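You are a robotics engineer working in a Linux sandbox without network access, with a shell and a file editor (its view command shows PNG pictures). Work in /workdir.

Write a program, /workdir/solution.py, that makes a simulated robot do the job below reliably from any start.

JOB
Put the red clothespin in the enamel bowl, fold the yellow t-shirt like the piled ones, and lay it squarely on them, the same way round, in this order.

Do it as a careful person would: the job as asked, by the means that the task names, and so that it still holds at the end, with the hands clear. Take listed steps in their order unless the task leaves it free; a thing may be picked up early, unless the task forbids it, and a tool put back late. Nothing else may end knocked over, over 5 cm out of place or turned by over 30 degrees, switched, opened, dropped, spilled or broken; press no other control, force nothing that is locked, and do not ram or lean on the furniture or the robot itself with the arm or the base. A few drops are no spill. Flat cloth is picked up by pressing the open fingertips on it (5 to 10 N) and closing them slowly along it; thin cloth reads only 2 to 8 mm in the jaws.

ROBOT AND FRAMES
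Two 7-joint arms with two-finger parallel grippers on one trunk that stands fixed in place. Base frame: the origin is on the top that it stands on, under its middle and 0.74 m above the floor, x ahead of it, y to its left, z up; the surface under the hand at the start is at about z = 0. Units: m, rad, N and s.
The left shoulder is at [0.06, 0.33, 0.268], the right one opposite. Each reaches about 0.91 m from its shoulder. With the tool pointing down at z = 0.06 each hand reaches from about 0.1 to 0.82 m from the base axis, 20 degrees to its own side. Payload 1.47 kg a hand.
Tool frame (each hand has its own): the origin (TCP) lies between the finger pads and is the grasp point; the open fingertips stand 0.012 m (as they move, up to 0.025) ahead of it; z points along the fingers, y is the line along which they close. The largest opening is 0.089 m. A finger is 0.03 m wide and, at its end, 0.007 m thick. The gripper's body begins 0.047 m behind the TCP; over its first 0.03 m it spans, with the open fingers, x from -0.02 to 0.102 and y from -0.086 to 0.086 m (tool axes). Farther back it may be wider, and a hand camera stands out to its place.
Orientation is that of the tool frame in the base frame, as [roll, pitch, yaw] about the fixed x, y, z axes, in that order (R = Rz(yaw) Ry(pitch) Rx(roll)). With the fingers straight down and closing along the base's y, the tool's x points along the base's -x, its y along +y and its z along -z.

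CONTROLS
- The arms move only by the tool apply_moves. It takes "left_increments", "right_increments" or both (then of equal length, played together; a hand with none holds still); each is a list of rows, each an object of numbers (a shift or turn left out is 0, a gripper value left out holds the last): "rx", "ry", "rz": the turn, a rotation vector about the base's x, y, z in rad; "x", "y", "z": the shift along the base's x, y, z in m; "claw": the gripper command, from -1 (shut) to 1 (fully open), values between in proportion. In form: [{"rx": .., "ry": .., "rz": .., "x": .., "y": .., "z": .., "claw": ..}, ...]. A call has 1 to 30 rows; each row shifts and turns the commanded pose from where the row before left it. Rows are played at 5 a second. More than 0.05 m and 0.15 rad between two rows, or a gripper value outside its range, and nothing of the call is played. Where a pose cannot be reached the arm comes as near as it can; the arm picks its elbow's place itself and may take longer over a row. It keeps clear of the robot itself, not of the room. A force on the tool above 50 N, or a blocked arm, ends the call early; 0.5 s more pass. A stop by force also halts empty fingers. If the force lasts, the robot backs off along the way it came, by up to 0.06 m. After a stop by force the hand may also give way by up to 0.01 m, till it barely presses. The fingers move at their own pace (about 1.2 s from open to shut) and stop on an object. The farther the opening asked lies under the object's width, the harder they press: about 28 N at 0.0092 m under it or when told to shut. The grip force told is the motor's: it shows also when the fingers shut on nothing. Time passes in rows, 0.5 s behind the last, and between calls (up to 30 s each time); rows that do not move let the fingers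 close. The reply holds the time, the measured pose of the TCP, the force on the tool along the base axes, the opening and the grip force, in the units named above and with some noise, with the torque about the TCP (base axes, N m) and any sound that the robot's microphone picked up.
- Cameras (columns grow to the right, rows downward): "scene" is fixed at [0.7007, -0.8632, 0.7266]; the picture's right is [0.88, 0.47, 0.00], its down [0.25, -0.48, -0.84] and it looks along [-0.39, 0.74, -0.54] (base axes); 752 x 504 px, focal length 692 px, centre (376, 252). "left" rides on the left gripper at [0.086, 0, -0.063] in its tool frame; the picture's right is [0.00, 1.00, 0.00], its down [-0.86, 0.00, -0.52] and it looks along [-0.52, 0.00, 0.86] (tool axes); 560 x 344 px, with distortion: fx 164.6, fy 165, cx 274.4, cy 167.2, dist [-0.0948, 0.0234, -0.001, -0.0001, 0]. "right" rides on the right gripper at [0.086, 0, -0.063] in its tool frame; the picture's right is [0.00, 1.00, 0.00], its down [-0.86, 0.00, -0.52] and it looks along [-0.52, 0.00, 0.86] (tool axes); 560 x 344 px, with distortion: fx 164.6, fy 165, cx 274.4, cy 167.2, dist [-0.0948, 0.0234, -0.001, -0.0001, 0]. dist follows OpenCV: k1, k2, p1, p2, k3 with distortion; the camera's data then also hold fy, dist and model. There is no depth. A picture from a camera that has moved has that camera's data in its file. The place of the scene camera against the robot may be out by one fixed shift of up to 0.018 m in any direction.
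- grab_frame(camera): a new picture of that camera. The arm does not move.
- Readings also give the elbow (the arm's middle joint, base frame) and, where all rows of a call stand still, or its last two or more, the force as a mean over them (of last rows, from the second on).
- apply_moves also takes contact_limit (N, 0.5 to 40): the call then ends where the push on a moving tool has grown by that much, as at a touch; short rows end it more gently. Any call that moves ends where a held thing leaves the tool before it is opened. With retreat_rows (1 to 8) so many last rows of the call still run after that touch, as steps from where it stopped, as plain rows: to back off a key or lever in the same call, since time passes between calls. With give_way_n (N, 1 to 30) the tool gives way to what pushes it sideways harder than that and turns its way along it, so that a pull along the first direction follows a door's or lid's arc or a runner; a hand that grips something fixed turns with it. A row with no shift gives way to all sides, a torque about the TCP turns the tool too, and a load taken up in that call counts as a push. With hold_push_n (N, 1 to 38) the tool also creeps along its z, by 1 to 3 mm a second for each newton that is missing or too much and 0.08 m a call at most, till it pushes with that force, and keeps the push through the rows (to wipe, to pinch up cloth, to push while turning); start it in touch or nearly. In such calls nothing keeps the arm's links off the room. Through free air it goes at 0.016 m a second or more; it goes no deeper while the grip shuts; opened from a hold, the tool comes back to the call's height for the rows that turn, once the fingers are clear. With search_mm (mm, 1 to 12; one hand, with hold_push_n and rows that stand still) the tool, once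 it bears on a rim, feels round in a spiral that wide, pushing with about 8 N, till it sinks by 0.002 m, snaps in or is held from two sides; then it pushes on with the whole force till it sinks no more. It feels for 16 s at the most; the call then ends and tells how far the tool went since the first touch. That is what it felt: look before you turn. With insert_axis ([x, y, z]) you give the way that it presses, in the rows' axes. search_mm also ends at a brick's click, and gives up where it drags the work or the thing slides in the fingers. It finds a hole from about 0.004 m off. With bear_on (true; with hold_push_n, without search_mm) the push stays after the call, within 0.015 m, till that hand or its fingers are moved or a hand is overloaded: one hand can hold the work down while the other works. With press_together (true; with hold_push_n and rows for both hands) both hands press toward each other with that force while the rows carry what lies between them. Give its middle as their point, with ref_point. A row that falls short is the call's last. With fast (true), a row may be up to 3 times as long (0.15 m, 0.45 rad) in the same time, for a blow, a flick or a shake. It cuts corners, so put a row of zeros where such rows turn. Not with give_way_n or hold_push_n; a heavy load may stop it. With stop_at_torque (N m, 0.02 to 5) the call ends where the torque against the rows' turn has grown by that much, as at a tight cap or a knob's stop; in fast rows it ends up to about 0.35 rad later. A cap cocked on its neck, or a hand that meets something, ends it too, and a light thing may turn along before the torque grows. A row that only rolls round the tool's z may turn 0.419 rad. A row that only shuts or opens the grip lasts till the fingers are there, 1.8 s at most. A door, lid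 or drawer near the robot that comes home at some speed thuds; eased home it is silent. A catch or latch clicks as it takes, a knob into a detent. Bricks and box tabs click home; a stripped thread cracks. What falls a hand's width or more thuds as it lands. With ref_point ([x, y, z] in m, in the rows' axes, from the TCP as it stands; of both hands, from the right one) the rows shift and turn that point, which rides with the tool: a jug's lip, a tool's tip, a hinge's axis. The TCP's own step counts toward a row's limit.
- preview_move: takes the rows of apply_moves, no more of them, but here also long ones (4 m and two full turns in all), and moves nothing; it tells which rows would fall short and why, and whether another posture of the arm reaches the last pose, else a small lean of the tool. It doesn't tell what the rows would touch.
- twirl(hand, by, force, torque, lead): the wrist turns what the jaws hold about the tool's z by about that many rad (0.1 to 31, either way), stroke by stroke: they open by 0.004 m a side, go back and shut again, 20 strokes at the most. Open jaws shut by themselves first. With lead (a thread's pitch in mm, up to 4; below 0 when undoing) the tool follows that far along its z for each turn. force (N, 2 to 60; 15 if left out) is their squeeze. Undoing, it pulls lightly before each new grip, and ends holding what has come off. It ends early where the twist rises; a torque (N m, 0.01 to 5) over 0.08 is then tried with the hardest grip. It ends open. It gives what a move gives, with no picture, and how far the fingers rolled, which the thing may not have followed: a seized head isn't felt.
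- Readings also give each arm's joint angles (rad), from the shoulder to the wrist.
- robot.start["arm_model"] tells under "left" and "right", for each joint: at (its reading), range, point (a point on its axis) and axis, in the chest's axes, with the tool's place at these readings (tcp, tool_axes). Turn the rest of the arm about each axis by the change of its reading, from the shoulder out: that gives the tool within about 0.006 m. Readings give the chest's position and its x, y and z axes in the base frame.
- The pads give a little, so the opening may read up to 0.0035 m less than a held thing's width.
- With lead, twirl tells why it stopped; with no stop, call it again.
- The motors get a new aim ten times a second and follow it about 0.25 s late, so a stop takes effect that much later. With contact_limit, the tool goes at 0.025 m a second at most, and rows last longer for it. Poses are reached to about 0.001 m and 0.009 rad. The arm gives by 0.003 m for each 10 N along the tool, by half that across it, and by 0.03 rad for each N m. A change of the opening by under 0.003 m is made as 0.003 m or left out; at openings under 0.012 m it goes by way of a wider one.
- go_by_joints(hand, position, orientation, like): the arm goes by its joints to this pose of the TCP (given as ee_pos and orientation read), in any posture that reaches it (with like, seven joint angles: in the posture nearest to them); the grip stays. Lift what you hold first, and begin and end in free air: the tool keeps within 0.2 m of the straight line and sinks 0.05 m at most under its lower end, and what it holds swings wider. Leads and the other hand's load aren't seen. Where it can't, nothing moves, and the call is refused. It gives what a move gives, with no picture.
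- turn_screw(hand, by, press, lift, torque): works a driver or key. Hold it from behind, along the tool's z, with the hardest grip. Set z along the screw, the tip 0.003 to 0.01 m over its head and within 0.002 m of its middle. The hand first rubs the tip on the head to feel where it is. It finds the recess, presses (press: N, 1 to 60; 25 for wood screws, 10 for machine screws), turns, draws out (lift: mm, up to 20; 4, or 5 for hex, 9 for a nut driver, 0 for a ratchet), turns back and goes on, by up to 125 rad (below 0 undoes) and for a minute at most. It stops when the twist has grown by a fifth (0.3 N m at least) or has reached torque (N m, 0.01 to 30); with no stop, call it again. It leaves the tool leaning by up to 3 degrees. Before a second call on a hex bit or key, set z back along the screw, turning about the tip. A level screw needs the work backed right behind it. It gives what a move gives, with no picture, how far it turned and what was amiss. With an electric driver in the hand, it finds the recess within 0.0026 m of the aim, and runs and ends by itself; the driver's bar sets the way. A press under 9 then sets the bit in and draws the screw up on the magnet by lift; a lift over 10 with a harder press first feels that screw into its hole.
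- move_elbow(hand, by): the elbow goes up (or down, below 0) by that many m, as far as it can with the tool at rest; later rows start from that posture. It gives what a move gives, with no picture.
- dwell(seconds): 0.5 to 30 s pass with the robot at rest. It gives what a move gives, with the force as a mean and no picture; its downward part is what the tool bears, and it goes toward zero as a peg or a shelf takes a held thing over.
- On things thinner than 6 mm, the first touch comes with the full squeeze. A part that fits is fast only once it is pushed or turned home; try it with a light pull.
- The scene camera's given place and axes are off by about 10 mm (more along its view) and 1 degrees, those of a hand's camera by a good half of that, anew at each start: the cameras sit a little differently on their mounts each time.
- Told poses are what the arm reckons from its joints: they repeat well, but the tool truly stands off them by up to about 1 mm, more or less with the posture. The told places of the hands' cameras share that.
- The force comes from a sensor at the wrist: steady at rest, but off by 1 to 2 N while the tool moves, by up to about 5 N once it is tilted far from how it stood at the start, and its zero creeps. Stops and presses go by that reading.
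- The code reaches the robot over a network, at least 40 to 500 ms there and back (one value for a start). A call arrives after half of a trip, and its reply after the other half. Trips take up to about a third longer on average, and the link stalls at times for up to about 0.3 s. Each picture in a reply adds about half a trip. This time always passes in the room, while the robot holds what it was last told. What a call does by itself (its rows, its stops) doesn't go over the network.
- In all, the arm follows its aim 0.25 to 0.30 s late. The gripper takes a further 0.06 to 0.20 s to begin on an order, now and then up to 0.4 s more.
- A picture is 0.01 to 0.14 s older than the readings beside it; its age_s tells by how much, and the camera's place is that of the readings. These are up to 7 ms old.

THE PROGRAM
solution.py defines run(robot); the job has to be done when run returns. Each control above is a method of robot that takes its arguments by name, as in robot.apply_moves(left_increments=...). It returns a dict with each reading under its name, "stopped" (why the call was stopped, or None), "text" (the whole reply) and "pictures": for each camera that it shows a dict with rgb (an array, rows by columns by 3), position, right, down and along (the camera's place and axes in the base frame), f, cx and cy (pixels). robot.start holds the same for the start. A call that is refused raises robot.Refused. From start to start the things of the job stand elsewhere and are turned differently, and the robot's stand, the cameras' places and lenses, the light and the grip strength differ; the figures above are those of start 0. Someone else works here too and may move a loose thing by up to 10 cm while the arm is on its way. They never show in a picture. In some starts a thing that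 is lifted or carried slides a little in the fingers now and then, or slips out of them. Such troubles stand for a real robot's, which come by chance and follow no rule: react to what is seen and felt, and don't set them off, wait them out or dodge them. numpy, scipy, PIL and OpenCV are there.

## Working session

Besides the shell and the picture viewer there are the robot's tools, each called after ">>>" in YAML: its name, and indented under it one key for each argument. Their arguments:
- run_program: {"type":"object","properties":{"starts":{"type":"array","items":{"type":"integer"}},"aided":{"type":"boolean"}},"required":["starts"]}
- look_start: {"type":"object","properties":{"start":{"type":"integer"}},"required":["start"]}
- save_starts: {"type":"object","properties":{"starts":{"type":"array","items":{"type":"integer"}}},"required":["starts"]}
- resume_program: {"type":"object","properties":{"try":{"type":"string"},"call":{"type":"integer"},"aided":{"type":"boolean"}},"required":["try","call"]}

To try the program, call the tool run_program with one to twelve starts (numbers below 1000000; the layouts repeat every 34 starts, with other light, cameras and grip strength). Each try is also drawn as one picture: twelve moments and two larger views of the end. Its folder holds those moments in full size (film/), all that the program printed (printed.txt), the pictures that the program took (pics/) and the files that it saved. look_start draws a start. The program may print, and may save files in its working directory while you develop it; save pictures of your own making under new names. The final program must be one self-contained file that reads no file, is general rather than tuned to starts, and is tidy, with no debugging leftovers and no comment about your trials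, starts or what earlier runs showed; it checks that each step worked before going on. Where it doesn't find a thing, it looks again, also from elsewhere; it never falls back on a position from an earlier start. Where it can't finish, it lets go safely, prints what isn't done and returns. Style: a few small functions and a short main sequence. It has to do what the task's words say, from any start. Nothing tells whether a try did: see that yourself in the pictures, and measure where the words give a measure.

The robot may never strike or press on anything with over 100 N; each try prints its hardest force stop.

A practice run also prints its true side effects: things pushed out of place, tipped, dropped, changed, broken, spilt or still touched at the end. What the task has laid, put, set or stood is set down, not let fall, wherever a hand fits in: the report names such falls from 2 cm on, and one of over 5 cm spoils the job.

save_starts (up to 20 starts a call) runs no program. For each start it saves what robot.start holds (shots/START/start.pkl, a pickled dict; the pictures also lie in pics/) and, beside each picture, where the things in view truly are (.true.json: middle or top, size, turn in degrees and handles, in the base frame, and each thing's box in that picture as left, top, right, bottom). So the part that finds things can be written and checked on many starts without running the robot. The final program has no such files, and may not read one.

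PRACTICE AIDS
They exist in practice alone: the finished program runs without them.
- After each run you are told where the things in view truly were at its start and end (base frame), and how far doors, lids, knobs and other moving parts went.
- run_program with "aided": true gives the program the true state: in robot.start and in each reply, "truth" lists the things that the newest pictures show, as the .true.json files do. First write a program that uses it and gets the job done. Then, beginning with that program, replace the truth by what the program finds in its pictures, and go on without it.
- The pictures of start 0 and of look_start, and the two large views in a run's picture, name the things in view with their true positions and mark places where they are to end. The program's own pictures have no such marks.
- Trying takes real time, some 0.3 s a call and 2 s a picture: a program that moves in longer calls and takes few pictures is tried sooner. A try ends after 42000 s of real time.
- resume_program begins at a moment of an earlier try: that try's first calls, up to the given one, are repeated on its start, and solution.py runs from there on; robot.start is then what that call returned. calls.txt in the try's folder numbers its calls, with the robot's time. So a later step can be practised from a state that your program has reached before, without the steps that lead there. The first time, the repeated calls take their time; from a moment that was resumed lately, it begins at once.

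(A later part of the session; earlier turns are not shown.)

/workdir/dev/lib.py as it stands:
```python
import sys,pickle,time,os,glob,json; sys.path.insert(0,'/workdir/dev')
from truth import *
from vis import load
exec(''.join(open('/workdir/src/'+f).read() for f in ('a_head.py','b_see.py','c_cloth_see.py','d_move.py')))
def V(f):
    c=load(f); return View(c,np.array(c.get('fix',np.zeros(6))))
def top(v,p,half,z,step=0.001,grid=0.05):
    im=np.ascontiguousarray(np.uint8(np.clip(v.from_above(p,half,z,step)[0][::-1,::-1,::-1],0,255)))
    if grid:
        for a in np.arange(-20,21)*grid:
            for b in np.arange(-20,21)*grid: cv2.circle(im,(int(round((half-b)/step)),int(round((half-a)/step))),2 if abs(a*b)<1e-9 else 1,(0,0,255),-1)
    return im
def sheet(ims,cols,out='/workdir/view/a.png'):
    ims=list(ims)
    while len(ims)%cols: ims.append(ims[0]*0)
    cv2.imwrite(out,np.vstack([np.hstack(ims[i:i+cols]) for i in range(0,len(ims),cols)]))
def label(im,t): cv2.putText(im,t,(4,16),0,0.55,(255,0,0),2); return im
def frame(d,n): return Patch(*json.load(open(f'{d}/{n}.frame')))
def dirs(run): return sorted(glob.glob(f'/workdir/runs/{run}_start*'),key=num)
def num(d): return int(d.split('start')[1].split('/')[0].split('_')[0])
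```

```bash
cd /workdir && for d in runs/019_start*; do echo == $d; grep -E 'layout|FOOL|MOVED|again|DROP|THIN|still' $d/log.txt | tr '\n' ';' | cut -c1-700; echo; done; echo; grep -vE '^truth' runs/019_start73/log.txt | cut -c1-170 | sed -n 30,100p
```

```text
== runs/019_start100
DROP;layout 32 {'extra': [('pat', -0.08, 0), ('see', 0, 0), ('fold', -0.015, 0), ('see', 0, 0)], 'fool': {'shirt1': (-0.04, 0.03)}};still [1.    0.544];FOOL shirt1;MOVED [0.25 1.  ];still [1.    0.536];still [1.    0.759];still [0.938 0.486];again [0.827 0.   ];

== runs/019_start68
layout 0 {'extra': [('fold', 0, 0.05), ('fold', 0, -0.05), ('see', 0, 0), ('pat', -0.08, 0), ('see', 0, 0)], 'fool': {'pile': (0.0, -0.09)}};still [1.   0.55];still [1.    0.525];still [1.    0.757];FOOL pile;still [0.915 0.462];again [-0.879 86.   ];again [2.471 5.   ];

== runs/019_start71
layout 3 {'extra': [('pat', -0.08, 0), ('see', 0, 0), ('fold', -0.015, 0), ('see', 0, 0)], 'fool': {'pile': (0.05, 0.06)}};still [1.   0.51];still [1.    0.545];still [0.915 0.678];FOOL pile;still [0.953 0.508];again [-51.041 -59.   ];again [0.959 2.   ];

== runs/019_start73
layout 5 {'extra': [('fold', 0, 0), ('see', 0, 0), ('pat', -0.08, 0), ('see', 0, 0)], 'fool': {'shirt0': (0.02, 0.06), 'shirt2': (0.05, 0)}};FOOL shirt0;MOVED [0.172 0.961];still [1.    0.546];still [1.    0.543];FOOL shirt2;MOVED [0.685 0.972];still [1.    0.769];still [0.954 0.488];again [0.81 1.  ];

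== runs/019_start74
layout 6 {'extra': [('fold', 0, 0.05), ('fold', 0, -0.05), ('see', 0, 0), ('pat', -0.08, 0), ('see', 0, 0)], 'fool': {'pile': (-0.06, -0.06)}};still [1.    0.542];still [1.    0.522];still [1.    0.758];FOOL pile;still [0.91  0.483];again [59.552 64.   ];again [-0.448 -2.   ];

== runs/019_start76
DROP;layout 8 {'extra': [('pat', -0.08, 0), ('see', 0, 0), ('fold', -0.015, 0), ('see', 0, 0)]};still [1.    0.538];still [1.   0.48];still [0.961 0.709];still [0.872 0.454];again [-2.924  1.   ];

== runs/019_start78
DROP;layout 10 {'extra': [('fold', 0, 0), ('see', 0, 0), ('pat', -0.08, 0), ('see', 0, 0)]};still [1.    0.531];still [1.    0.517];still [1.   0.76];still [0.938 0.485];again [-1.185  1.   ];

== runs/019_start80
DROP;layout 12 {'extra': [('pat', -0.08, 0), ('see', 0, 0), ('fold', -0.015, 0), ('see', 0, 0)]};still [1.    0.538];still [1.    0.519];still [1.    0.763];still [0.844 0.452];again [-0.526  0.   ];

== runs/019_start85
DROP;layout 17 {'extra': [('fold', 0, 0), ('see', 0, 0), ('pat', -0.08, 0), ('see', 0, 0)]};still [1.    0.537];still [1.    0.513];still [1.    0.759];still [0.868 0.447];again [-0.903 -1.   ];

== runs/019_start92
layout 24 {'extra': [('fold', 0, 0), ('see', 0, 0), ('pat', -0.08, 0), ('see', 0, 0)]};still [1.   0.55];still [1.    0.496];still [1.    0.756];still [0.928 0.502];again [ 1.198 -2.   ];

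== runs/019_start93
DROP;layout 25 {'extra': [('fold', 0, 0.05), ('fold', 0, -0.05), ('see', 0, 0), ('pat', -0.08, 0), ('see', 0, 0)]};still [1.    0.559];still [1.    0.511];still [0.966 0.71 ];still [0.889 0.46 ];again [-0.749 -2.   ];

== runs/019_start97
layout 29 {'extra': [('fold', 0, 0.05), ('fold', 0, -0.05), ('see', 0, 0), ('pat', -0.08, 0), ('see', 0, 0)]};still [1.    0.563];still [1.    0.543];still [1.    0.745];still [0.826 0.445];again [-2.166 -1.   ];


shirt P(0.157 -0.149 -0.029 0.000 0.000)
layout 5 {'extra': [('fold', 0, 0), ('see', 0, 0), ('pat', -0.08, 0), ('see', 0, 0)], 'fool': {'shirt0': (0.02, 0.06), 'shirt2': (0.05, 0)}}
[46.5 278] R fly tip=[ 0.369 -0.155  0.26 ] z=[ 0.51 -0.02 -0.86] f=[-0.1, -0.5, -0.1] gap=0.0889 g=0.1 q=[ 0.7 -0.8  0.   2.7 -0.4  0.9  1. ] 
pic s0 right
stage 0 P(0.157 -0.148 -0.029 0.000 0.000) 1.0
s0 P(0.157 -0.148 -0.029 0.000 0.000)
FOOL shirt0
[50.2 298] R fly tip=[0.484 0.131 0.124] z=[ 0.   -0.02 -1.  ] f=[-0.4, -0.4, -0.1] gap=0.0889 g=0.0 q=[ 0.8  0.6  0.   1.4 -0.   1.1  0.9] 
pic p11 right
MOVED [0.172 0.961]
[53.3 317] R fly tip=[ 0.391 -0.096  0.26 ] z=[ 0.52 -0.02 -0.85] f=[0.2, -0.5, -0.1] gap=0.0889 g=0.1 q=[ 0.8 -0.6 -0.   2.5 -0.5  0.8  1.1] 
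pic s1 right
stage 0 P(0.157 -0.150 -0.027 0.000 0.000) 1.0
s1 P(0.157 -0.150 -0.027 0.000 0.000)
[56.5 337] R fly tip=[0.462 0.07  0.124] z=[ 0.   -0.02 -1.  ] f=[0.3, -0.6, -0.2] gap=0.0889 g=0.1 q=[ 0.8  0.4 -0.   1.7 -0.   1.   0.8] 
pic p13 right
still [1.    0.546]
[58.6 373] R play 4 {} tip=[0.462 0.067 0.003] z=[-0.   -0.03 -1.  ] f=[0.1, -0.3, 0.2] gap=0.0391 g=0.1 q=[ 0.8  0.6 -0.   1.8 -0.   0.8  0.8] 
[60.6 490] R play 7 {'hold_push_n': 7} tip=[0.464 0.049 0.002] z=[ 0.01 -0.02 -1.  ] f=[-1.2, 0.9, 6.9] gap=0.0042 g=7.6 q=[ 0.8  0.6 -0.   1.9 -0.   0.7  0.8] 
[61.5 525] R play 1 {} tip=[0.464 0.049 0.002] z=[ 0.01 -0.02 -1.  ] f=[-1.3, 0.8, 6.9] gap=0.0042 g=7.9 q=[ 0.8  0.6 -0.   1.9 -0.   0.7  0.8] 
[64.1 639] R play 10 {} tip=[ 0.472 -0.172  0.013] z=[-0.04  0.71 -0.7 ] f=[0.0, 0.2, -0.4] gap=0.0042 g=7.6 q=[-0.1  0.4  0.1  2.3  1.1  0.9 -0.9] 
[65.9 710] R play 6 {} tip=[ 0.473 -0.201  0.122] z=[-0.03  0.71 -0.7 ] f=[0.4, 0.3, -0.2] gap=0.03 g=0.1 q=[-0.1  0.1  0.1  2.3  0.9  1.1 -0.7] 
[68.7 727] R fly tip=[ 0.369 -0.155  0.261] z=[ 0.52 -0.02 -0.86] f=[-0.3, -0.4, 0.1] gap=0.03 g=0.1 q=[ 0.7 -0.8  0.   2.7 -0.4  0.9  1. ] 
[70.5 733] R play 1 {} tip=[ 0.369 -0.155  0.26 ] z=[ 0.52 -0.02 -0.86] f=[-0.2, -0.4, 0.0] gap=0.0889 g=0.0 q=[ 0.7 -0.8  0.   2.7 -0.4  0.9  1. ] 
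pic s2 right
stage 1 P(0.155 -0.156 -0.009 0.000 0.000) 0.99
s2 P(0.155 -0.156 -0.009 0.000 0.000)
[73.6 747] R fly tip=[ 0.453 -0.387  0.124] z=[ 0.    0.02 -1.  ] f=[0.3, -0.5, 0.2] gap=0.0889 g=0.1 q=[-0.2 -0.1 -0.   2.4  0.   0.8 -0.2] 
pic p15 right
still [1.    0.543]
[75.7 770] R play 4 {} tip=[ 0.452 -0.383  0.004] z=[ 0.01  0.03 -1.  ] f=[0.2, -0.2, -0.2] gap=0.0395 g=0.1 q=[-0.1  0.2  0.   2.5  0.1  0.5 -0.2] 
[77.7 844] R play 7 {'hold_push_n': 7} tip=[ 0.457 -0.364  0.002] z=[ 0.01  0.03 -1.  ] f=[-0.2, -0.8, 7.1] gap=0.0042 g=9.6 q=[-0.1  0.2  0.   2.5  0.1  0.4 -0.1] 
[78.5 873] R play 1 {} tip=[ 0.457 -0.364  0.002] z=[ 0.01  0.03 -1.  ] f=[-0.2, -0.8, 7.1] gap=0.0042 g=9.1 q=[-0.1  0.2  0.   2.5  0.1  0.4 -0.1] 
[81.1 991] R play 10 {} tip=[ 0.47  -0.147  0.015] z=[-0.07 -0.72 -0.69] f=[0.4, -0.8, 0.0] gap=0.0034 g=8.8 q=[ 0.6  0.7  0.2  1.7 -0.6  1.4  1.1] 
[82.9 1053] R play 6 {} tip=[ 0.472 -0.118  0.123] z=[-0.07 -0.72 -0.7 ] f=[0.3, -1.3, -0.7] gap=0.0296 g=0.0 q=[ 0.6  0.6  0.2  1.6 -0.6  1.7  1. ] 
[85.5 1067] R fly tip=[ 0.367 -0.158  0.26 ] z=[ 0.52 -0.01 -0.86] f=[0.3, -0.8, -0.3] gap=0.03 g=0.1 q=[ 0.7 -0.8  0.   2.7 -0.4  0.9  0.9] 
[87.1 1073] R play 1 {} tip=[ 0.368 -0.158  0.261] z=[ 0.52 -0.01 -0.86] f=[0.2, -0.6, -0.4] gap=0.0889 g=0.0 q=[ 0.7 -0.8  0.   2.7 -0.4  0.9  0.9] 
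pic s3 right
stage 2 P(0.158 -0.155 -0.004 0.000 0.000) 0.94
s3 P(0.158 -0.155 -0.004 0.000 0.000)
strip2 P(0.158 -0.155 -0.004 0.000 0.000)
FOOL shirt2
[90.6 1087] R fly tip=[ 0.229 -0.156  0.124] z=[ 0.02 -0.   -1.  ] f=[0.4, -0.1, 0.1] gap=0.0889 g=0.0 q=[ 0.8 -0.8  0.   2.9 -0.   1.  -0.7] 
pic p17 right
MOVED [0.685 0.972]
[94.0 1100] R fly tip=[ 0.42  -0.156  0.26 ] z=[ 0.52 -0.   -0.86] f=[0.0, -0.9, -0.5] gap=0.0889 g=0.1 q=[ 0.5 -0.6  0.   2.6 -0.4  0.7  0.8] 
pic s4 right
stage 2 P(0.158 -0.155 -0.007 0.000 0.000) 0.96
s4 P(0.158 -0.155 -0.007 0.000 0.000)
strip2 P(0.158 -0.155 -0.007 0.000 0.000)
[97.3 1114] R fly tip=[ 0.18  -0.155  0.124] z=[ 0. -0. -1.] f=[0.5, -0.3, -0.2] gap=0.0889 g=0.0 q=[ 1.  -0.9  0.   3.   0.   1.1 -0.6] 
pic p19 right
still [1.    0.769]
[99.4 1129] R play 4 {} tip=[ 0.181 -0.155  0.004] z=[ 0. -0. -1.] f=[0.4, -0.6, -0.4] gap=0.0517 g=0.0 q=[ 1.  -0.4  0.   3.1  0.   0.4 -0.6] 
[101.5 1192] R play 7 {'hold_push_n': 7} tip=[ 0.209 -0.153  0.002] z=[ 0.01  0.   -1.  ] f=[0.3, -1.6, 8.2] gap=0.0053 g=8.8 q=[ 0.9 -0.3 -0.   3.1 -0.   0.4 -0.7] 
[102.3 1224] R play 1 {} tip=[ 0.209 -0.153  0.002] z=[ 0.01  0.   -1.  ] f=[1.3, -0.9, 5.7] gap=0.0046 g=27.9 q=[ 0.9 -0.3 -0.   3.1 -0.   0.4 -0.7] 
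[105.3 1334] R play 12 {} tip=[ 0.525 -0.159  0.018] z=[-0.   -0.01 -1.  ] f=[0.2, -0.6, 0.4] gap=0.0046 g=27.7 q=[ 0.6  0.4 -0.3  2.1  0.2  0.6 -1.3] 
[106.1 1374] R play 1 {} tip=[ 0.526 -0.157  0.016] z=[-0.1   0.   -0.99] f=[0.2, -0.7, 0.6] gap=0.0046 g=28.3 q=[ 0.6  0.4 -0.2  2.   0.2  0.8 -1.4] 
[109.4 1508] R play 13 {} tip=[ 0.6   -0.159  0.114] z=[-0.05  0.   -1.  ] f=[0.2, -0.6, -0.5] gap=0.0304 g=0.1 q=[ 0.5  0.5 -0.3  1.7  0.2  1.1 -1.4] 
[112.9 1552] R fly tip=[ 0.369 -0.157  0.26 ] z=[ 0.52 -0.   -0.85] f=[0.0, -0.7, -0.1] gap=0.0304 g=0.1 q=[ 0.7 -0.8  0.   2.7 -0.4  0.9  0.9] 
[114.5 1558] R play 1 {} tip=[ 0.369 -0.157  0.26 ] z=[ 0.52 -0.   -0.85] f=[-0.1, -0.5, -0.1] gap=0.0889 g=0.2 q=[ 0.7 -0.8  0.   2.7 -0.4  0.9  0.9] 
pic s5 right
stage 3 P(0.180 -0.155 0.001 0.000 0.000) 0.967
s5 P(0.180 -0.155 0.001 0.000 0.000)
[119.4 1578] R fly tip=[ 0.277 -0.567  0.3  ] z=[ 0.42  0.31 -0.85] f=[0.3, -0.4, -0.1] gap=0.0889 g=0.0 q=[-1.2 -0.5 -0.1  2.3  0.5  1.5 -1.9] 
pic p21 right
[122.2 1590] R fly tip=[ 0.324 -0.629  0.21 ] z=[ 0.51 -0.1  -0.86] f=[0.2, -0.8, 0.0] gap=0.0889 g=0.0 q=[-1.  -0.5  0.   2.7  0.6  0.7 -1.3] 
pic pile right
pile P(0.351 -0.634 0.323 0.210 0.177)
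[125.8 1605] R fly tip=[ 0.49  -0.167  0.192] z=[ 0.46  0.23 -0.86] f=[0.0, -0.4, 0.2] gap=0.0889 g=0.1 q=[ 0.4 -0.3 -0.   2.7  0.2  0.3 -0.3] 
pic p23 right
```

```bash
cd /workdir && cat dev/stage.py; for d in runs/018_start* runs/019_start*; do echo -n "$d "; grep -A7 -E '^strip2' $d/log.txt | grep -E 'strip2' | tail -1 | tr '\n' ' '; grep -B14 -E '^stage 3' $d/log.txt | grep -E 'play (7|1|12) ' | head -3 | sed -E 's/.*(gap=[0-9.]+ g=[0-9.]+).*/\1/' | tr '\n' ' ' ; grep -E '^stage 3' $d/log.txt | head -1;  done
```

```text
exec(open('/workdir/dev/lib.py').read())
# usage: stage.py RUN cols tag:frame:z:half[:along] ...
run,cols=sys.argv[1],int(sys.argv[2]); ims=[]
only=[int(x) for x in os.environ.get('ONLY','').split()]
for d in dirs(run):
    if only and num(d) not in only: continue
    for spec in sys.argv[3:]:
        a=spec.split(':'); tag,fr,z,half=a[0],a[1],float(a[2]),float(a[3]); n=int(os.environ.get('N',300))
        if not os.path.exists(f'{d}/{tag}.png') or not os.path.exists(f'{d}/{fr}.frame'): ims.append(np.zeros((n+1,n+1,3),np.uint8)); continue
        F=frame(d,fr); F=Patch(*F.at(float(a[4]) if len(a)>4 else 0)[:2],F.yaw)
        im=top(V(f'{d}/{tag}.png'),F,half,z,2*half/n)[:n+1,:n+1]
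        if fr=='pile':
            k=n/(2*half); cv2.rectangle(im,(int(n/2-0.092*k),int(n/2-0.116*k)),(int(n/2+0.092*k),int(n/2+0.108*k)),(0,200,0),1)
        ims.append(label(np.ascontiguousarray(im),f'{num(d)} {tag}'))
sheet(ims,cols)
runs/018_start41 strip2 P(0.181 -0.132 -0.246 0.000 0.000) gap=0.0053 g=8.3 gap=0.0044 g=28.1 gap=0.0044 g=28.2 stage 3 P(0.177 -0.125 -0.273 0.000 0.000) 0.901
runs/018_start47 strip2 P(0.281 -0.330 0.785 0.000 0.000) gap=0.004 g=21.3 gap=0.004 g=22.2 gap=0.004 g=21.7 stage 3 P(0.279 -0.331 0.783 0.000 0.000) 0.94
runs/018_start50 strip2 P(0.134 -0.077 -0.110 0.000 0.000) gap=0.0052 g=8.8 gap=0.0044 g=27.8 gap=0.0044 g=27.8 stage 3 P(0.130 -0.076 -0.118 0.000 0.000) 0.911
runs/018_start52 strip2 P(0.298 -0.339 0.742 0.000 0.000) gap=0.005 g=11.4 gap=0.0043 g=27.8 gap=0.0043 g=28.2 stage 3 P(0.294 -0.335 0.728 0.000 0.000) 0.899
runs/018_start53 strip2 P(0.170 -0.126 -0.306 0.000 0.000) gap=0.0044 g=22.7 gap=0.0044 g=27.6 gap=0.0044 g=27.7 stage 3 P(0.169 -0.115 -0.339 0.000 0.000) 0.926
runs/018_start55 strip2 P(0.160 -0.127 -0.191 0.000 0.000) gap=0.0048 g=15.3 gap=0.0044 g=27.7 gap=0.0044 g=27.5 stage 3 P(0.158 -0.119 -0.216 0.000 0.000) 0.925
runs/018_start57 strip2 P(0.311 -0.359 0.798 0.000 0.000) gap=0.0061 g=11.7 gap=0.0061 g=11.0 gap=0.0057 g=20.5 stage 3 P(0.305 -0.359 0.782 0.000 0.000) 0.94
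runs/018_start58 strip2 P(0.114 0.061 -0.518 0.000 0.000) runs/018_start61 strip2 P(0.197 -0.158 -0.141 0.000 0.000) gap=0.0048 g=9.7 gap=0.0045 g=27.8 gap=0.0045 g=27.8 stage 3 P(0.195 -0.155 -0.156 0.000 0.000) 0.925
runs/018_start62 strip2 P(0.140 0.061 -0.424 0.000 0.000) gap=0.0048 g=14.7 gap=0.0048 g=14.4 gap=0.0048 g=15.0 stage 3 P(0.148 0.076 -0.479 0.000 0.000) 0.896
runs/018_start63 strip2 P(0.114 0.076 -0.439 0.000 0.000) gap=0.0048 g=23.0 gap=0.0044 g=28.0 gap=0.0044 g=27.5 stage 3 P(0.111 0.080 -0.454 0.000 0.000) 0.926
runs/018_start67 strip2 P(0.179 -0.147 -0.102 0.000 0.000) gap=0.0045 g=16.8 gap=0.0048 g=16.1 gap=0.0048 g=17.2 stage 3 P(0.180 -0.138 -0.127 0.000 0.000) 0.872
runs/019_start100 strip2 P(0.188 -0.174 0.035 0.000 0.000) gap=0.0056 g=4.0 gap=0.0056 g=3.5 gap=0.0056 g=4.5 stage 3 P(0.184 -0.170 0.023 0.000 0.000) 0.909
runs/019_start68 strip2 P(0.305 -0.356 0.805 0.000 0.000) gap=0.0044 g=22.7 gap=0.0044 g=28.4 gap=0.0044 g=28.0 stage 3 P(0.301 -0.356 0.798 0.000 0.000) 0.94
runs/019_start71 strip2 P(0.199 -0.151 -0.240 0.000 0.000) gap=0.0049 g=19.0 gap=0.0049 g=18.3 gap=0.0049 g=18.5 stage 3 P(0.196 -0.150 -0.250 0.000 0.000) 0.91
runs/019_start73 strip2 P(0.158 -0.155 -0.007 0.000 0.000) gap=0.0053 g=8.8 gap=0.0046 g=27.9 gap=0.0046 g=27.7 stage 3 P(0.180 -0.155 0.001 0.000 0.000) 0.967
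runs/019_start74 strip2 P(0.128 -0.081 -0.018 0.000 0.000) gap=0.0051 g=7.6 gap=0.0045 g=27.9 gap=0.0045 g=28.1 stage 3 P(0.126 -0.075 -0.038 0.000 0.000) 0.922
runs/019_start76 strip2 P(0.184 -0.138 -0.134 0.000 0.000) gap=0.0046 g=17.9 gap=0.0046 g=28.3 gap=0.0046 g=28.0 stage 3 P(0.182 -0.130 -0.157 0.000 0.000) 0.926
runs/019_start78 strip2 P(0.209 -0.119 -0.258 0.000 0.000) gap=0.0045 g=27.3 gap=0.0045 g=27.0 gap=0.0045 g=27.0 stage 3 P(0.209 -0.110 -0.283 0.000 0.000) 0.94
runs/019_start80 strip2 P(0.350 -0.333 0.811 0.000 0.000) gap=0.0045 g=27.9 gap=0.0045 g=27.9 gap=0.0045 g=28.5 stage 3 P(0.345 -0.330 0.792 0.000 0.000) 0.926
runs/019_start85 strip2 P(0.173 -0.140 -0.170 0.000 0.000) gap=0.0044 g=21.4 gap=0.0044 g=27.8 gap=0.0044 g=28.1 stage 3 P(0.170 -0.129 -0.201 0.000 0.000) 0.925
runs/019_start92 strip2 P(0.125 0.083 -0.558 0.000 0.000) gap=0.0048 g=21.3 gap=0.0045 g=22.4 gap=0.0048 g=22.8 stage 3 P(0.127 0.090 -0.585 0.000 0.000) 0.892
runs/019_start93 strip2 P(0.224 -0.166 -0.372 0.000 0.000) gap=0.0043 g=27.7 gap=0.0043 g=28.2 gap=0.0043 g=27.6 stage 3 P(0.220 -0.164 -0.381 0.000 0.000) 0.909
runs/019_start97 strip2 P(0.122 0.088 -0.480 0.000 0.000) gap=0.004 g=17.2 gap=0.004 g=16.4 gap=0.004 g=16.3 stage 3 P(0.127 0.091 -0.499 0.000 0.000) 0.923
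```

```bash
cd /workdir && ONLY="73 74 85" N=400 python3 dev/stage.py 019 3 strip:strip2:0.004:0.3:0.23 s5:strip2:0.012:0.3:0.23 pack:strip2:0.012:0.3:0.23; ls runs/019_start73; grep truth runs/019_start73/log.txt | grep yellow | cut -c1-330
```

```text
calls.txt
e0.frame
e0.json
e0.png
e1.frame
e1.json
e1.png
e2.frame
e2.json
e2.png
e3.frame
e3.json
e3.png
e4.frame
e4.json
e4.png
film
film.png
final.json
final.png
hang.json
hang.png
laid.json
laid.png
log.txt
low.json
low.png
p00.json
p00.png
p01.json
p01.png
p02.json
p02.png
p03.json
p03.png
p04.json
p04.png
p05.json
p05.png
p06.json
p06.png
p07.json
p07.png
p08.json
p08.png
p09.json
p09.png
p11.json
p11.png
p13.json
p13.png
p15.json
p15.png
p17.json
p17.png
p19.json
p19.png
p21.json
p21.png
p23.json
p23.png
p24.json
p24.png
p27.json
p27.png
p28.json
p28.png
p29.json
p29.png
p30.json
p30.png
p31.json
p31.png
pack.frame
pack.json
pack.png
pics
pile.frame
pile.json
pile.png
printed.txt
s0.frame
s0.json
s0.png
s1.frame
s1.json
s1.png
s2.frame
s2.json
s2.png
s3.frame
s3.json
s3.png
s4.frame
s4.json
s4.png
s5.frame
s5.json
s5.png
shirt.frame
solution.py
strip.json
strip.png
strip2.frame
truth {"name": "yellow t-shirt", "centre": [0.387, -0.156, 0.002], "corners": [[0.161, 0.018, 0.002], [0.15, -0.315, 0.002], [0.494, -0.412, 0.003], [0.51, 0.092, 0.003]], "top_z": 0.008, "own_corners": [[0.15, -0.315, 0.002], [0.161, 0.018, 0.002], [0.51, 0.092, 0.003], [0.494, -0.412, 0.003]], "lies_open": 1.0, "neck": [0.59, 
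truth {"name": "yellow t-shirt", "centre": [0.387, -0.156, 0.002], "corners": [[0.161, 0.018, 0.002], [0.15, -0.315, 0.002], [0.494, -0.412, 0.003], [0.51, 0.092, 0.003]], "top_z": 0.008, "own_corners": [[0.15, -0.315, 0.002], [0.161, 0.018, 0.002], [0.51, 0.092, 0.003], [0.494, -0.412, 0.003]], "lies_open": 1.0, "neck": [0.59, 
truth {"name": "yellow t-shirt", "centre": [0.387, -0.156, 0.002], "corners": [[0.161, 0.018, 0.002], [0.15, -0.315, 0.002], [0.494, -0.412, 0.003], [0.51, 0.092, 0.003]], "top_z": 0.008, "own_corners": [[0.15, -0.315, 0.002], [0.161, 0.018, 0.002], [0.51, 0.092, 0.003], [0.494, -0.412, 0.003]], "lies_open": 1.0, "neck": [0.59, 
truth {"name": "yellow t-shirt", "centre": [0.387, -0.156, 0.002], "corners": [[0.161, 0.018, 0.002], [0.15, -0.315, 0.002], [0.494, -0.412, 0.003], [0.51, 0.092, 0.003]], "top_z": 0.008, "own_corners": [[0.15, -0.315, 0.002], [0.161, 0.018, 0.002], [0.51, 0.092, 0.003], [0.494, -0.412, 0.003]], "lies_open": 1.0, "neck": [0.59, 
truth {"name": "yellow t-shirt", "centre": [0.387, -0.156, 0.002], "corners": [[0.161, 0.018, 0.002], [0.15, -0.315, 0.002], [0.494, -0.412, 0.003], [0.51, 0.092, 0.003]], "top_z": 0.008, "own_corners": [[0.15, -0.315, 0.002], [0.161, 0.018, 0.002], [0.51, 0.092, 0.003], [0.494, -0.412, 0.003]], "lies_open": 1.0, "neck": [0.59, 
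truth {"name": "yellow t-shirt", "centre": [0.387, -0.156, 0.002], "corners": [[0.161, 0.018, 0.002], [0.15, -0.315, 0.002], [0.494, -0.412, 0.003], [0.51, 0.092, 0.003]], "top_z": 0.008, "own_corners": [[0.15, -0.315, 0.002], [0.161, 0.018, 0.002], [0.51, 0.092, 0.003], [0.494, -0.412, 0.003]], "lies_open": 1.0, "neck": [0.59, 
truth {"name": "yellow t-shirt", "centre": [0.387, -0.156, 0.002], "corners": [[0.161, 0.018, 0.002], [0.15, -0.315, 0.002], [0.494, -0.412, 0.003], [0.51, 0.092, 0.003]], "top_z": 0.008, "own_corners": [[0.15, -0.315, 0.002], [0.161, 0.018, 0.002], [0.51, 0.092, 0.003], [0.494, -0.412, 0.003]], "lies_open": 1.0, "neck": [0.59, 
truth {"name": "yellow t-shirt", "centre": [0.387, -0.156, 0.002], "corners": [[0.161, 0.018, 0.002], [0.15, -0.315, 0.002], [0.494, -0.412, 0.003], [0.51, 0.092, 0.003]], "top_z": 0.008, "own_corners": [[0.15, -0.315, 0.002], [0.161, 0.018, 0.002], [0.51, 0.092, 0.003], [0.494, -0.412, 0.003]], "lies_open": 1.0, "neck": [0.59, 
truth {"name": "yellow t-shirt", "centre": [0.387, -0.156, 0.002], "corners": [[0.161, 0.018, 0.002], [0.15, -0.315, 0.002], [0.494, -0.412, 0.003], [0.51, 0.092, 0.003]], "top_z": 0.008, "own_corners": [[0.15, -0.315, 0.002], [0.161, 0.018, 0.002], [0.51, 0.092, 0.003], [0.494, -0.412, 0.003]], "lies_open": 1.0, "neck": [0.59, 
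truth {"name": "yellow t-shirt", "centre": [0.387, -0.156, 0.002], "corners": [[0.161, 0.018, 0.002], [0.15, -0.315, 0.002], [0.494, -0.412, 0.003], [0.51, 0.092, 0.003]], "top_z": 0.008, "own_corners": [[0.15, -0.315, 0.002], [0.161, 0.018, 0.002], [0.51, 0.092, 0.003], [0.494, -0.412, 0.003]], "lies_open": 1.0, "neck": [0.59, 
truth {"name": "yellow t-shirt", "centre": [0.387, -0.156, 0.002], "corners": [[0.161, 0.018, 0.002], [0.15, -0.315, 0.002], [0.494, -0.412, 0.003], [0.51, 0.092, 0.003]], "top_z": 0.008, "own_corners": [[0.15, -0.315, 0.002], [0.161, 0.018, 0.002], [0.51, 0.092, 0.003], [0.494, -0.412, 0.003]], "lies_open": 1.0, "neck": [0.59, 
truth {"name": "yellow t-shirt", "centre": [0.387, -0.156, 0.002], "corners": [[0.161, 0.018, 0.002], [0.15, -0.315, 0.002], [0.494, -0.412, 0.003], [0.51, 0.092, 0.003]], "top_z": 0.008, "own_corners": [[0.15, -0.315, 0.002], [0.161, 0.018, 0.002], [0.51, 0.092, 0.003], [0.494, -0.412, 0.003]], "lies_open": 1.0, "neck": [0.59, 
truth {"name": "yellow t-shirt", "centre": [0.387, -0.156, 0.002], "corners": [[0.161, 0.018, 0.002], [0.15, -0.315, 0.002], [0.494, -0.412, 0.003], [0.51, 0.092, 0.003]], "top_z": 0.008, "own_corners": [[0.15, -0.315, 0.002], [0.161, 0.018, 0.002], [0.51, 0.092, 0.003], [0.494, -0.412, 0.003]], "lies_open": 1.0, "neck": [0.59, 
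truth {"name": "yellow t-shirt", "centre": [0.387, -0.156, 0.002], "corners": [[0.161, 0.018, 0.002], [0.15, -0.315, 0.002], [0.494, -0.412, 0.003], [0.51, 0.092, 0.003]], "top_z": 0.008, "own_corners": [[0.15, -0.315, 0.002], [0.161, 0.018, 0.002], [0.51, 0.092, 0.003], [0.494, -0.412, 0.003]], "lies_open": 1.0, "neck": [0.59, 
truth {"name": "yellow t-shirt", "centre": [0.388, -0.188, 0.005], "corners": [[0.162, -0.069, 0.013], [0.15, -0.313, 0.002], [0.494, -0.412, 0.002], [0.581, -0.068, 0.008]], "top_z": 0.027, "own_corners": [[0.15, -0.313, 0.002], [0.167, -0.105, 0.007], [0.501, -0.203, 0.025], [0.494, -0.412, 0.002]], "lies_open": 0.79, "neck": 
truth {"name": "yellow t-shirt", "centre": [0.388, -0.188, 0.005], "corners": [[0.162, -0.069, 0.013], [0.15, -0.313, 0.002], [0.494, -0.412, 0.002], [0.581, -0.068, 0.008]], "top_z": 0.027, "own_corners": [[0.15, -0.313, 0.002], [0.167, -0.105, 0.007], [0.501, -0.203, 0.025], [0.494, -0.412, 0.002]], "lies_open": 0.79, "neck": 
truth {"name": "yellow t-shirt", "centre": [0.39, -0.156, 0.007], "corners": [[0.582, -0.063, 0.008], [0.162, -0.069, 0.011], [0.155, -0.24, 0.009], [0.577, -0.255, 0.003]], "top_z": 0.04, "own_corners": [[0.158, -0.214, 0.007], [0.167, -0.106, 0.007], [0.499, -0.183, 0.018], [0.499, -0.139, 0.036]], "lies_open": 0.54, "neck": [
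truth {"name": "yellow t-shirt", "centre": [0.39, -0.156, 0.007], "corners": [[0.582, -0.063, 0.008], [0.162, -0.069, 0.011], [0.155, -0.24, 0.009], [0.577, -0.255, 0.003]], "top_z": 0.04, "own_corners": [[0.158, -0.214, 0.007], [0.167, -0.106, 0.007], [0.499, -0.183, 0.018], [0.499, -0.139, 0.036]], "lies_open": 0.54, "neck": [
truth {"name": "yellow t-shirt", "centre": [0.39, -0.156, 0.007], "corners": [[0.582, -0.063, 0.008], [0.162, -0.069, 0.011], [0.155, -0.24, 0.009], [0.577, -0.255, 0.003]], "top_z": 0.04, "own_corners": [[0.158, -0.214, 0.007], [0.167, -0.106, 0.007], [0.499, -0.183, 0.018], [0.499, -0.139, 0.036]], "lies_open": 0.54, "neck": [
truth {"name": "yellow t-shirt", "centre": [0.39, -0.156, 0.007], "corners": [[0.582, -0.063, 0.008], [0.162, -0.069, 0.011], [0.155, -0.24, 0.009], [0.577, -0.255, 0.003]], "top_z": 0.04, "own_corners": [[0.158, -0.214, 0.007], [0.167, -0.106, 0.007], [0.499, -0.183, 0.018], [0.499, -0.139, 0.036]], "lies_open": 0.54, "neck": [
truth {"name": "yellow t-shirt", "centre": [0.496, -0.156, 0.012], "corners": [[0.406, -0.064, 0.025], [0.411, -0.249, 0.006], [0.574, -0.259, 0.011], [0.623, -0.102, 0.003]], "top_z": 0.046, "own_corners": [[0.594, -0.169, 0.023], [0.609, -0.117, 0.014], [0.502, -0.184, 0.014], [0.515, -0.137, 0.019]], "lies_open": 0.27, "neck"
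truth {"name": "yellow t-shirt", "centre": [0.496, -0.156, 0.012], "corners": [[0.406, -0.064, 0.025], [0.411, -0.249, 0.006], [0.574, -0.259, 0.011], [0.623, -0.102, 0.003]], "top_z": 0.046, "own_corners": [[0.594, -0.169, 0.023], [0.609, -0.117, 0.014], [0.502, -0.184, 0.014], [0.515, -0.137, 0.019]], "lies_open": 0.27, "neck"
truth {"name": "yellow t-shirt", "centre": [0.496, -0.156, 0.012], "corners": [[0.406, -0.064, 0.025], [0.411, -0.249, 0.006], [0.574, -0.259, 0.011], [0.623, -0.102, 0.003]], "top_z": 0.046, "own_corners": [[0.594, -0.169, 0.023], [0.609, -0.117, 0.014], [0.502, -0.184, 0.014], [0.515, -0.137, 0.019]], "lies_open": 0.27, "neck"
truth {"name": "yellow t-shirt", "centre": [0.496, -0.156, 0.012], "corners": [[0.406, -0.064, 0.025], [0.411, -0.249, 0.006], [0.574, -0.259, 0.011], [0.623, -0.102, 0.003]], "top_z": 0.046, "own_corners": [[0.594, -0.169, 0.023], [0.609, -0.117, 0.014], [0.502, -0.184, 0.014], [0.515, -0.137, 0.019]], "lies_open": 0.27, "neck"
truth {"name": "yellow t-shirt", "centre": [0.496, -0.156, 0.012], "corners": [[0.406, -0.064, 0.025], [0.411, -0.249, 0.006], [0.574, -0.259, 0.011], [0.623, -0.102, 0.003]], "top_z": 0.046, "own_corners": [[0.594, -0.169, 0.023], [0.609, -0.117, 0.014], [0.502, -0.184, 0.014], [0.515, -0.137, 0.019]], "lies_open": 0.27, "neck"
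truth {"name": "yellow t-shirt", "centre": [0.484, -0.587, 0.198], "corners": [[0.51, -0.502, 0.229], [0.426, -0.535, 0.145], [0.466, -0.669, 0.11], [0.562, -0.627, 0.235]], "top_z": 0.274, "own_corners": [[0.45, -0.571, 0.077], [0.475, -0.635, 0.082], [0.478, -0.561, 0.205], [0.485, -0.603, 0.199]], "lies_open": 0.11, "neck": [
truth {"name": "yellow t-shirt", "centre": [0.356, -0.631, 0.065], "corners": [[0.392, -0.524, 0.057], [0.293, -0.56, 0.061], [0.352, -0.73, 0.058], [0.465, -0.676, 0.058]], "top_z": 0.104, "own_corners": [[0.43, -0.569, 0.052], [0.464, -0.659, 0.065], [0.331, -0.608, 0.05], [0.348, -0.653, 0.045]], "lies_open": 0.18, "neck": [0
truth {"name": "yellow t-shirt", "centre": [0.323, -0.64, 0.056], "corners": [[0.418, -0.537, 0.051], [0.219, -0.582, 0.083], [0.271, -0.753, 0.078], [0.459, -0.689, 0.051]], "top_z": 0.098, "own_corners": [[0.424, -0.567, 0.054], [0.453, -0.662, 0.064], [0.317, -0.611, 0.053], [0.334, -0.656, 0.046]], "lies_open": 0.26, "neck":
truth {"name": "yellow t-shirt", "centre": [0.321, -0.641, 0.055], "corners": [[0.418, -0.537, 0.051], [0.213, -0.58, 0.073], [0.266, -0.757, 0.07], [0.458, -0.688, 0.052]], "top_z": 0.09, "own_corners": [[0.425, -0.567, 0.055], [0.452, -0.662, 0.064], [0.316, -0.611, 0.052], [0.334, -0.656, 0.046]], "lies_open": 0.26, "neck": [
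truth {"name": "yellow t-shirt", "centre": [0.32, -0.64, 0.054], "corners": [[0.417, -0.531, 0.048], [0.21, -0.58, 0.066], [0.264, -0.758, 0.066], [0.459, -0.693, 0.05]], "top_z": 0.084, "own_corners": [[0.424, -0.56, 0.053], [0.442, -0.661, 0.053], [0.316, -0.61, 0.053], [0.334, -0.656, 0.046]], "lies_open": 0.27, "neck": [0.41
truth {"name": "yellow t-shirt", "centre": [0.316, -0.642, 0.053], "corners": [[0.416, -0.531, 0.049], [0.205, -0.581, 0.065], [0.258, -0.76, 0.057], [0.458, -0.692, 0.052]], "top_z": 0.079, "own_corners": [[0.424, -0.561, 0.053], [0.441, -0.66, 0.054], [0.312, -0.611, 0.053], [0.33, -0.658, 0.046]], "lies_open": 0.27, "neck": [
truth {"name": "yellow t-shirt", "centre": [0.316, -0.642, 0.053], "corners": [[0.416, -0.53, 0.048], [0.202, -0.582, 0.06], [0.257, -0.76, 0.053], [0.458, -0.692, 0.052]], "top_z": 0.079, "own_corners": [[0.424, -0.56, 0.053], [0.441, -0.66, 0.054], [0.312, -0.611, 0.053], [0.33, -0.658, 0.046]], "lies_open": 0.28, "neck": [0.4
truth {"name": "yellow t-shirt", "centre": [0.316, -0.642, 0.053], "corners": [[0.416, -0.53, 0.048], [0.202, -0.582, 0.06], [0.257, -0.76, 0.053], [0.458, -0.692, 0.052]], "top_z": 0.079, "own_corners": [[0.424, -0.56, 0.053], [0.441, -0.66, 0.054], [0.312, -0.611, 0.053], [0.33, -0.658, 0.046]], "lies_open": 0.28, "neck": [0.4
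```

View /workdir/view/a.png

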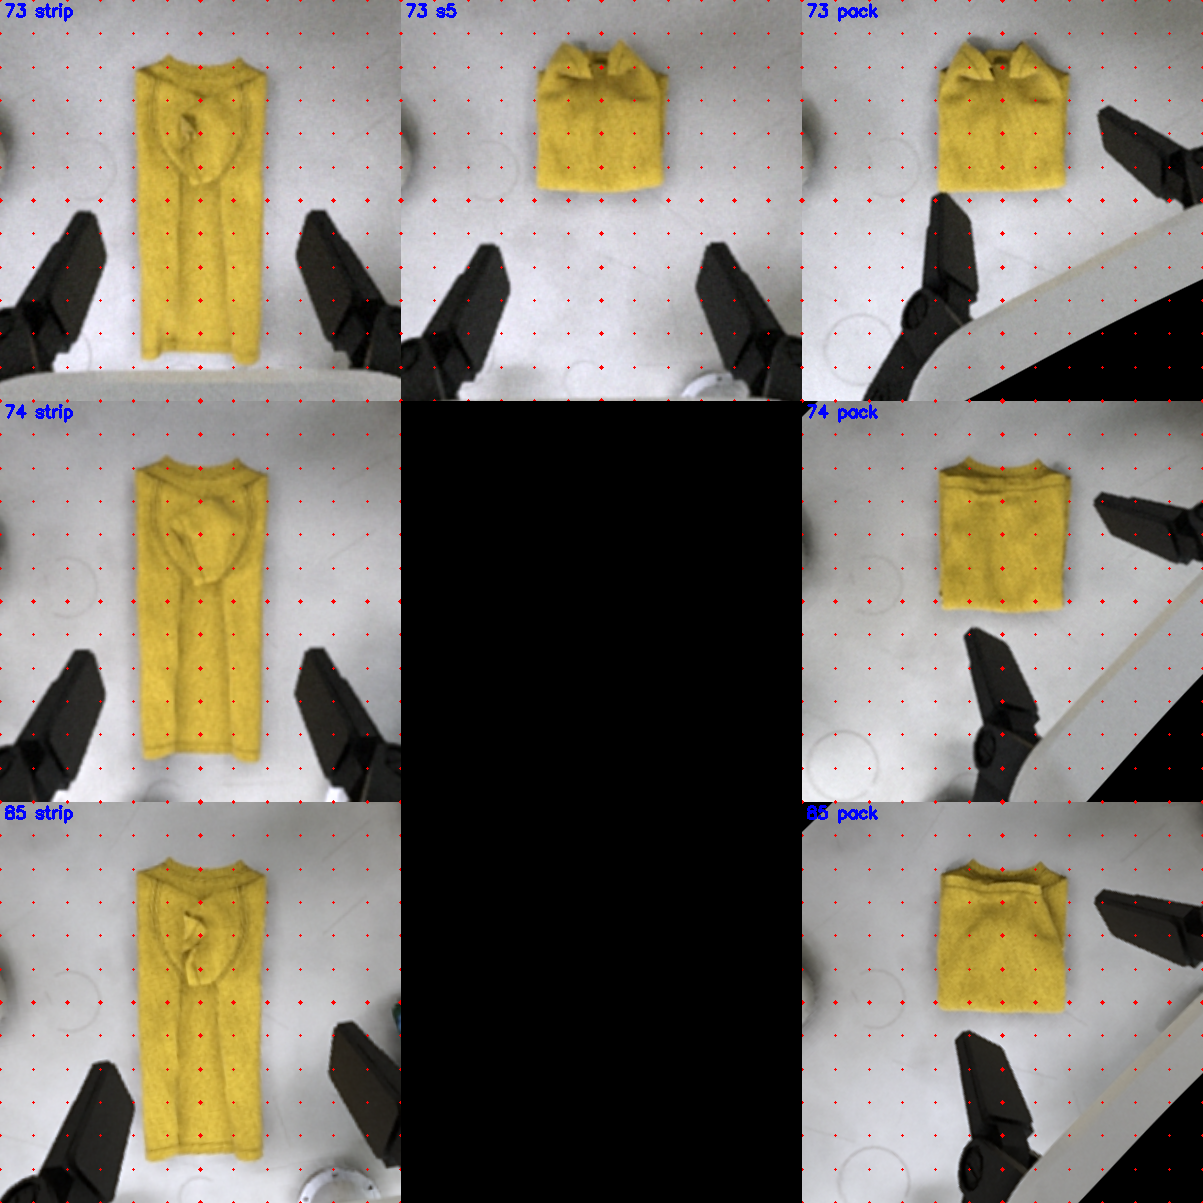

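```bash
cd /workdir && cut -c1-150 runs/019_start73/calls.txt | sed -n 52,75p; cat src/z_exp.py
```

```text
52 87.1 s apply_moves
53 87.2 s grab_frame
54 90.6 s go_by_joints
55 90.7 s grab_frame
56 94.0 s go_by_joints
57 94.0 s grab_frame
58 97.3 s go_by_joints
59 97.4 s grab_frame
60 99.4 s apply_moves
61 101.5 s apply_moves
62 102.3 s apply_moves
63 105.3 s apply_moves
64 106.1 s apply_moves
65 109.4 s apply_moves
66 112.9 s go_by_joints
67 114.5 s apply_moves
68 114.6 s grab_frame
69 119.4 s go_by_joints
70 119.5 s grab_frame
71 122.2 s go_by_joints
72 122.3 s grab_frame
73 125.8 s go_by_joints
74 125.8 s grab_frame
75 128.1 s go_by_joints

def dev_run(robot):
    left, right = Hand(robot, "left"), Hand(robot, "right")
    right.park()
    try:
        put_pin_in_bowl(left)
    except (Trouble, robot.Refused) as e:
        print('PIN', repr(e)[:300]); left.back_off(0.15)
    left.park()
    shirt = survey(right)
    k = int(np.argmin(np.linalg.norm(np.array(CENTRES) - shirt.at(0.231)[:2], axis=1)))
    P.update(VAR.get(k, {})); dev_note('layout', k, VAR.get(k)); dev_save('shirt', shirt)
    shirt = fold_shirt(right, shirt)
    pile = see_pile(right, shirt); dev_save('pile', pile)
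    lift, length = lift_packet(right, shirt)
    lay_on_pile(right, lift, length, pile)
    def see(tag):
        dev_tag(tag); end = see_packet(right, pile, 0.054); dev_save(tag, end)
        u, v = end.local(see_packet.points).T; sh = np.ptp(v[np.abs(u - end.length / 2 + 0.03) < 0.003])
        print(tag, *np.round(1000 * np.r_[pile.local(end[:2]), end.length, end.width, sh]).astype(int), round(np.degrees(wrapped(end.yaw - pile.yaw))), end=' | ')
        return end
    end = see('end')
    smooth_fold(right, pile)
    end = see('smooth')
    smooth_chest(right, end._replace(yaw=pile.yaw))
    end = see('spread')
    print(round(time.time() - DEV['t0']))
    radius, az = right.polar(pile)
    yaw = az - np.interp(radius, [0.3, 0.5], [PI / 2, 0.6 * PI])
    right.fly(*right.eased(pile.at(z=0.12) - 0.1 * heading(yaw), down(yaw, -0.1))); dev_snap(right, 'low')
```

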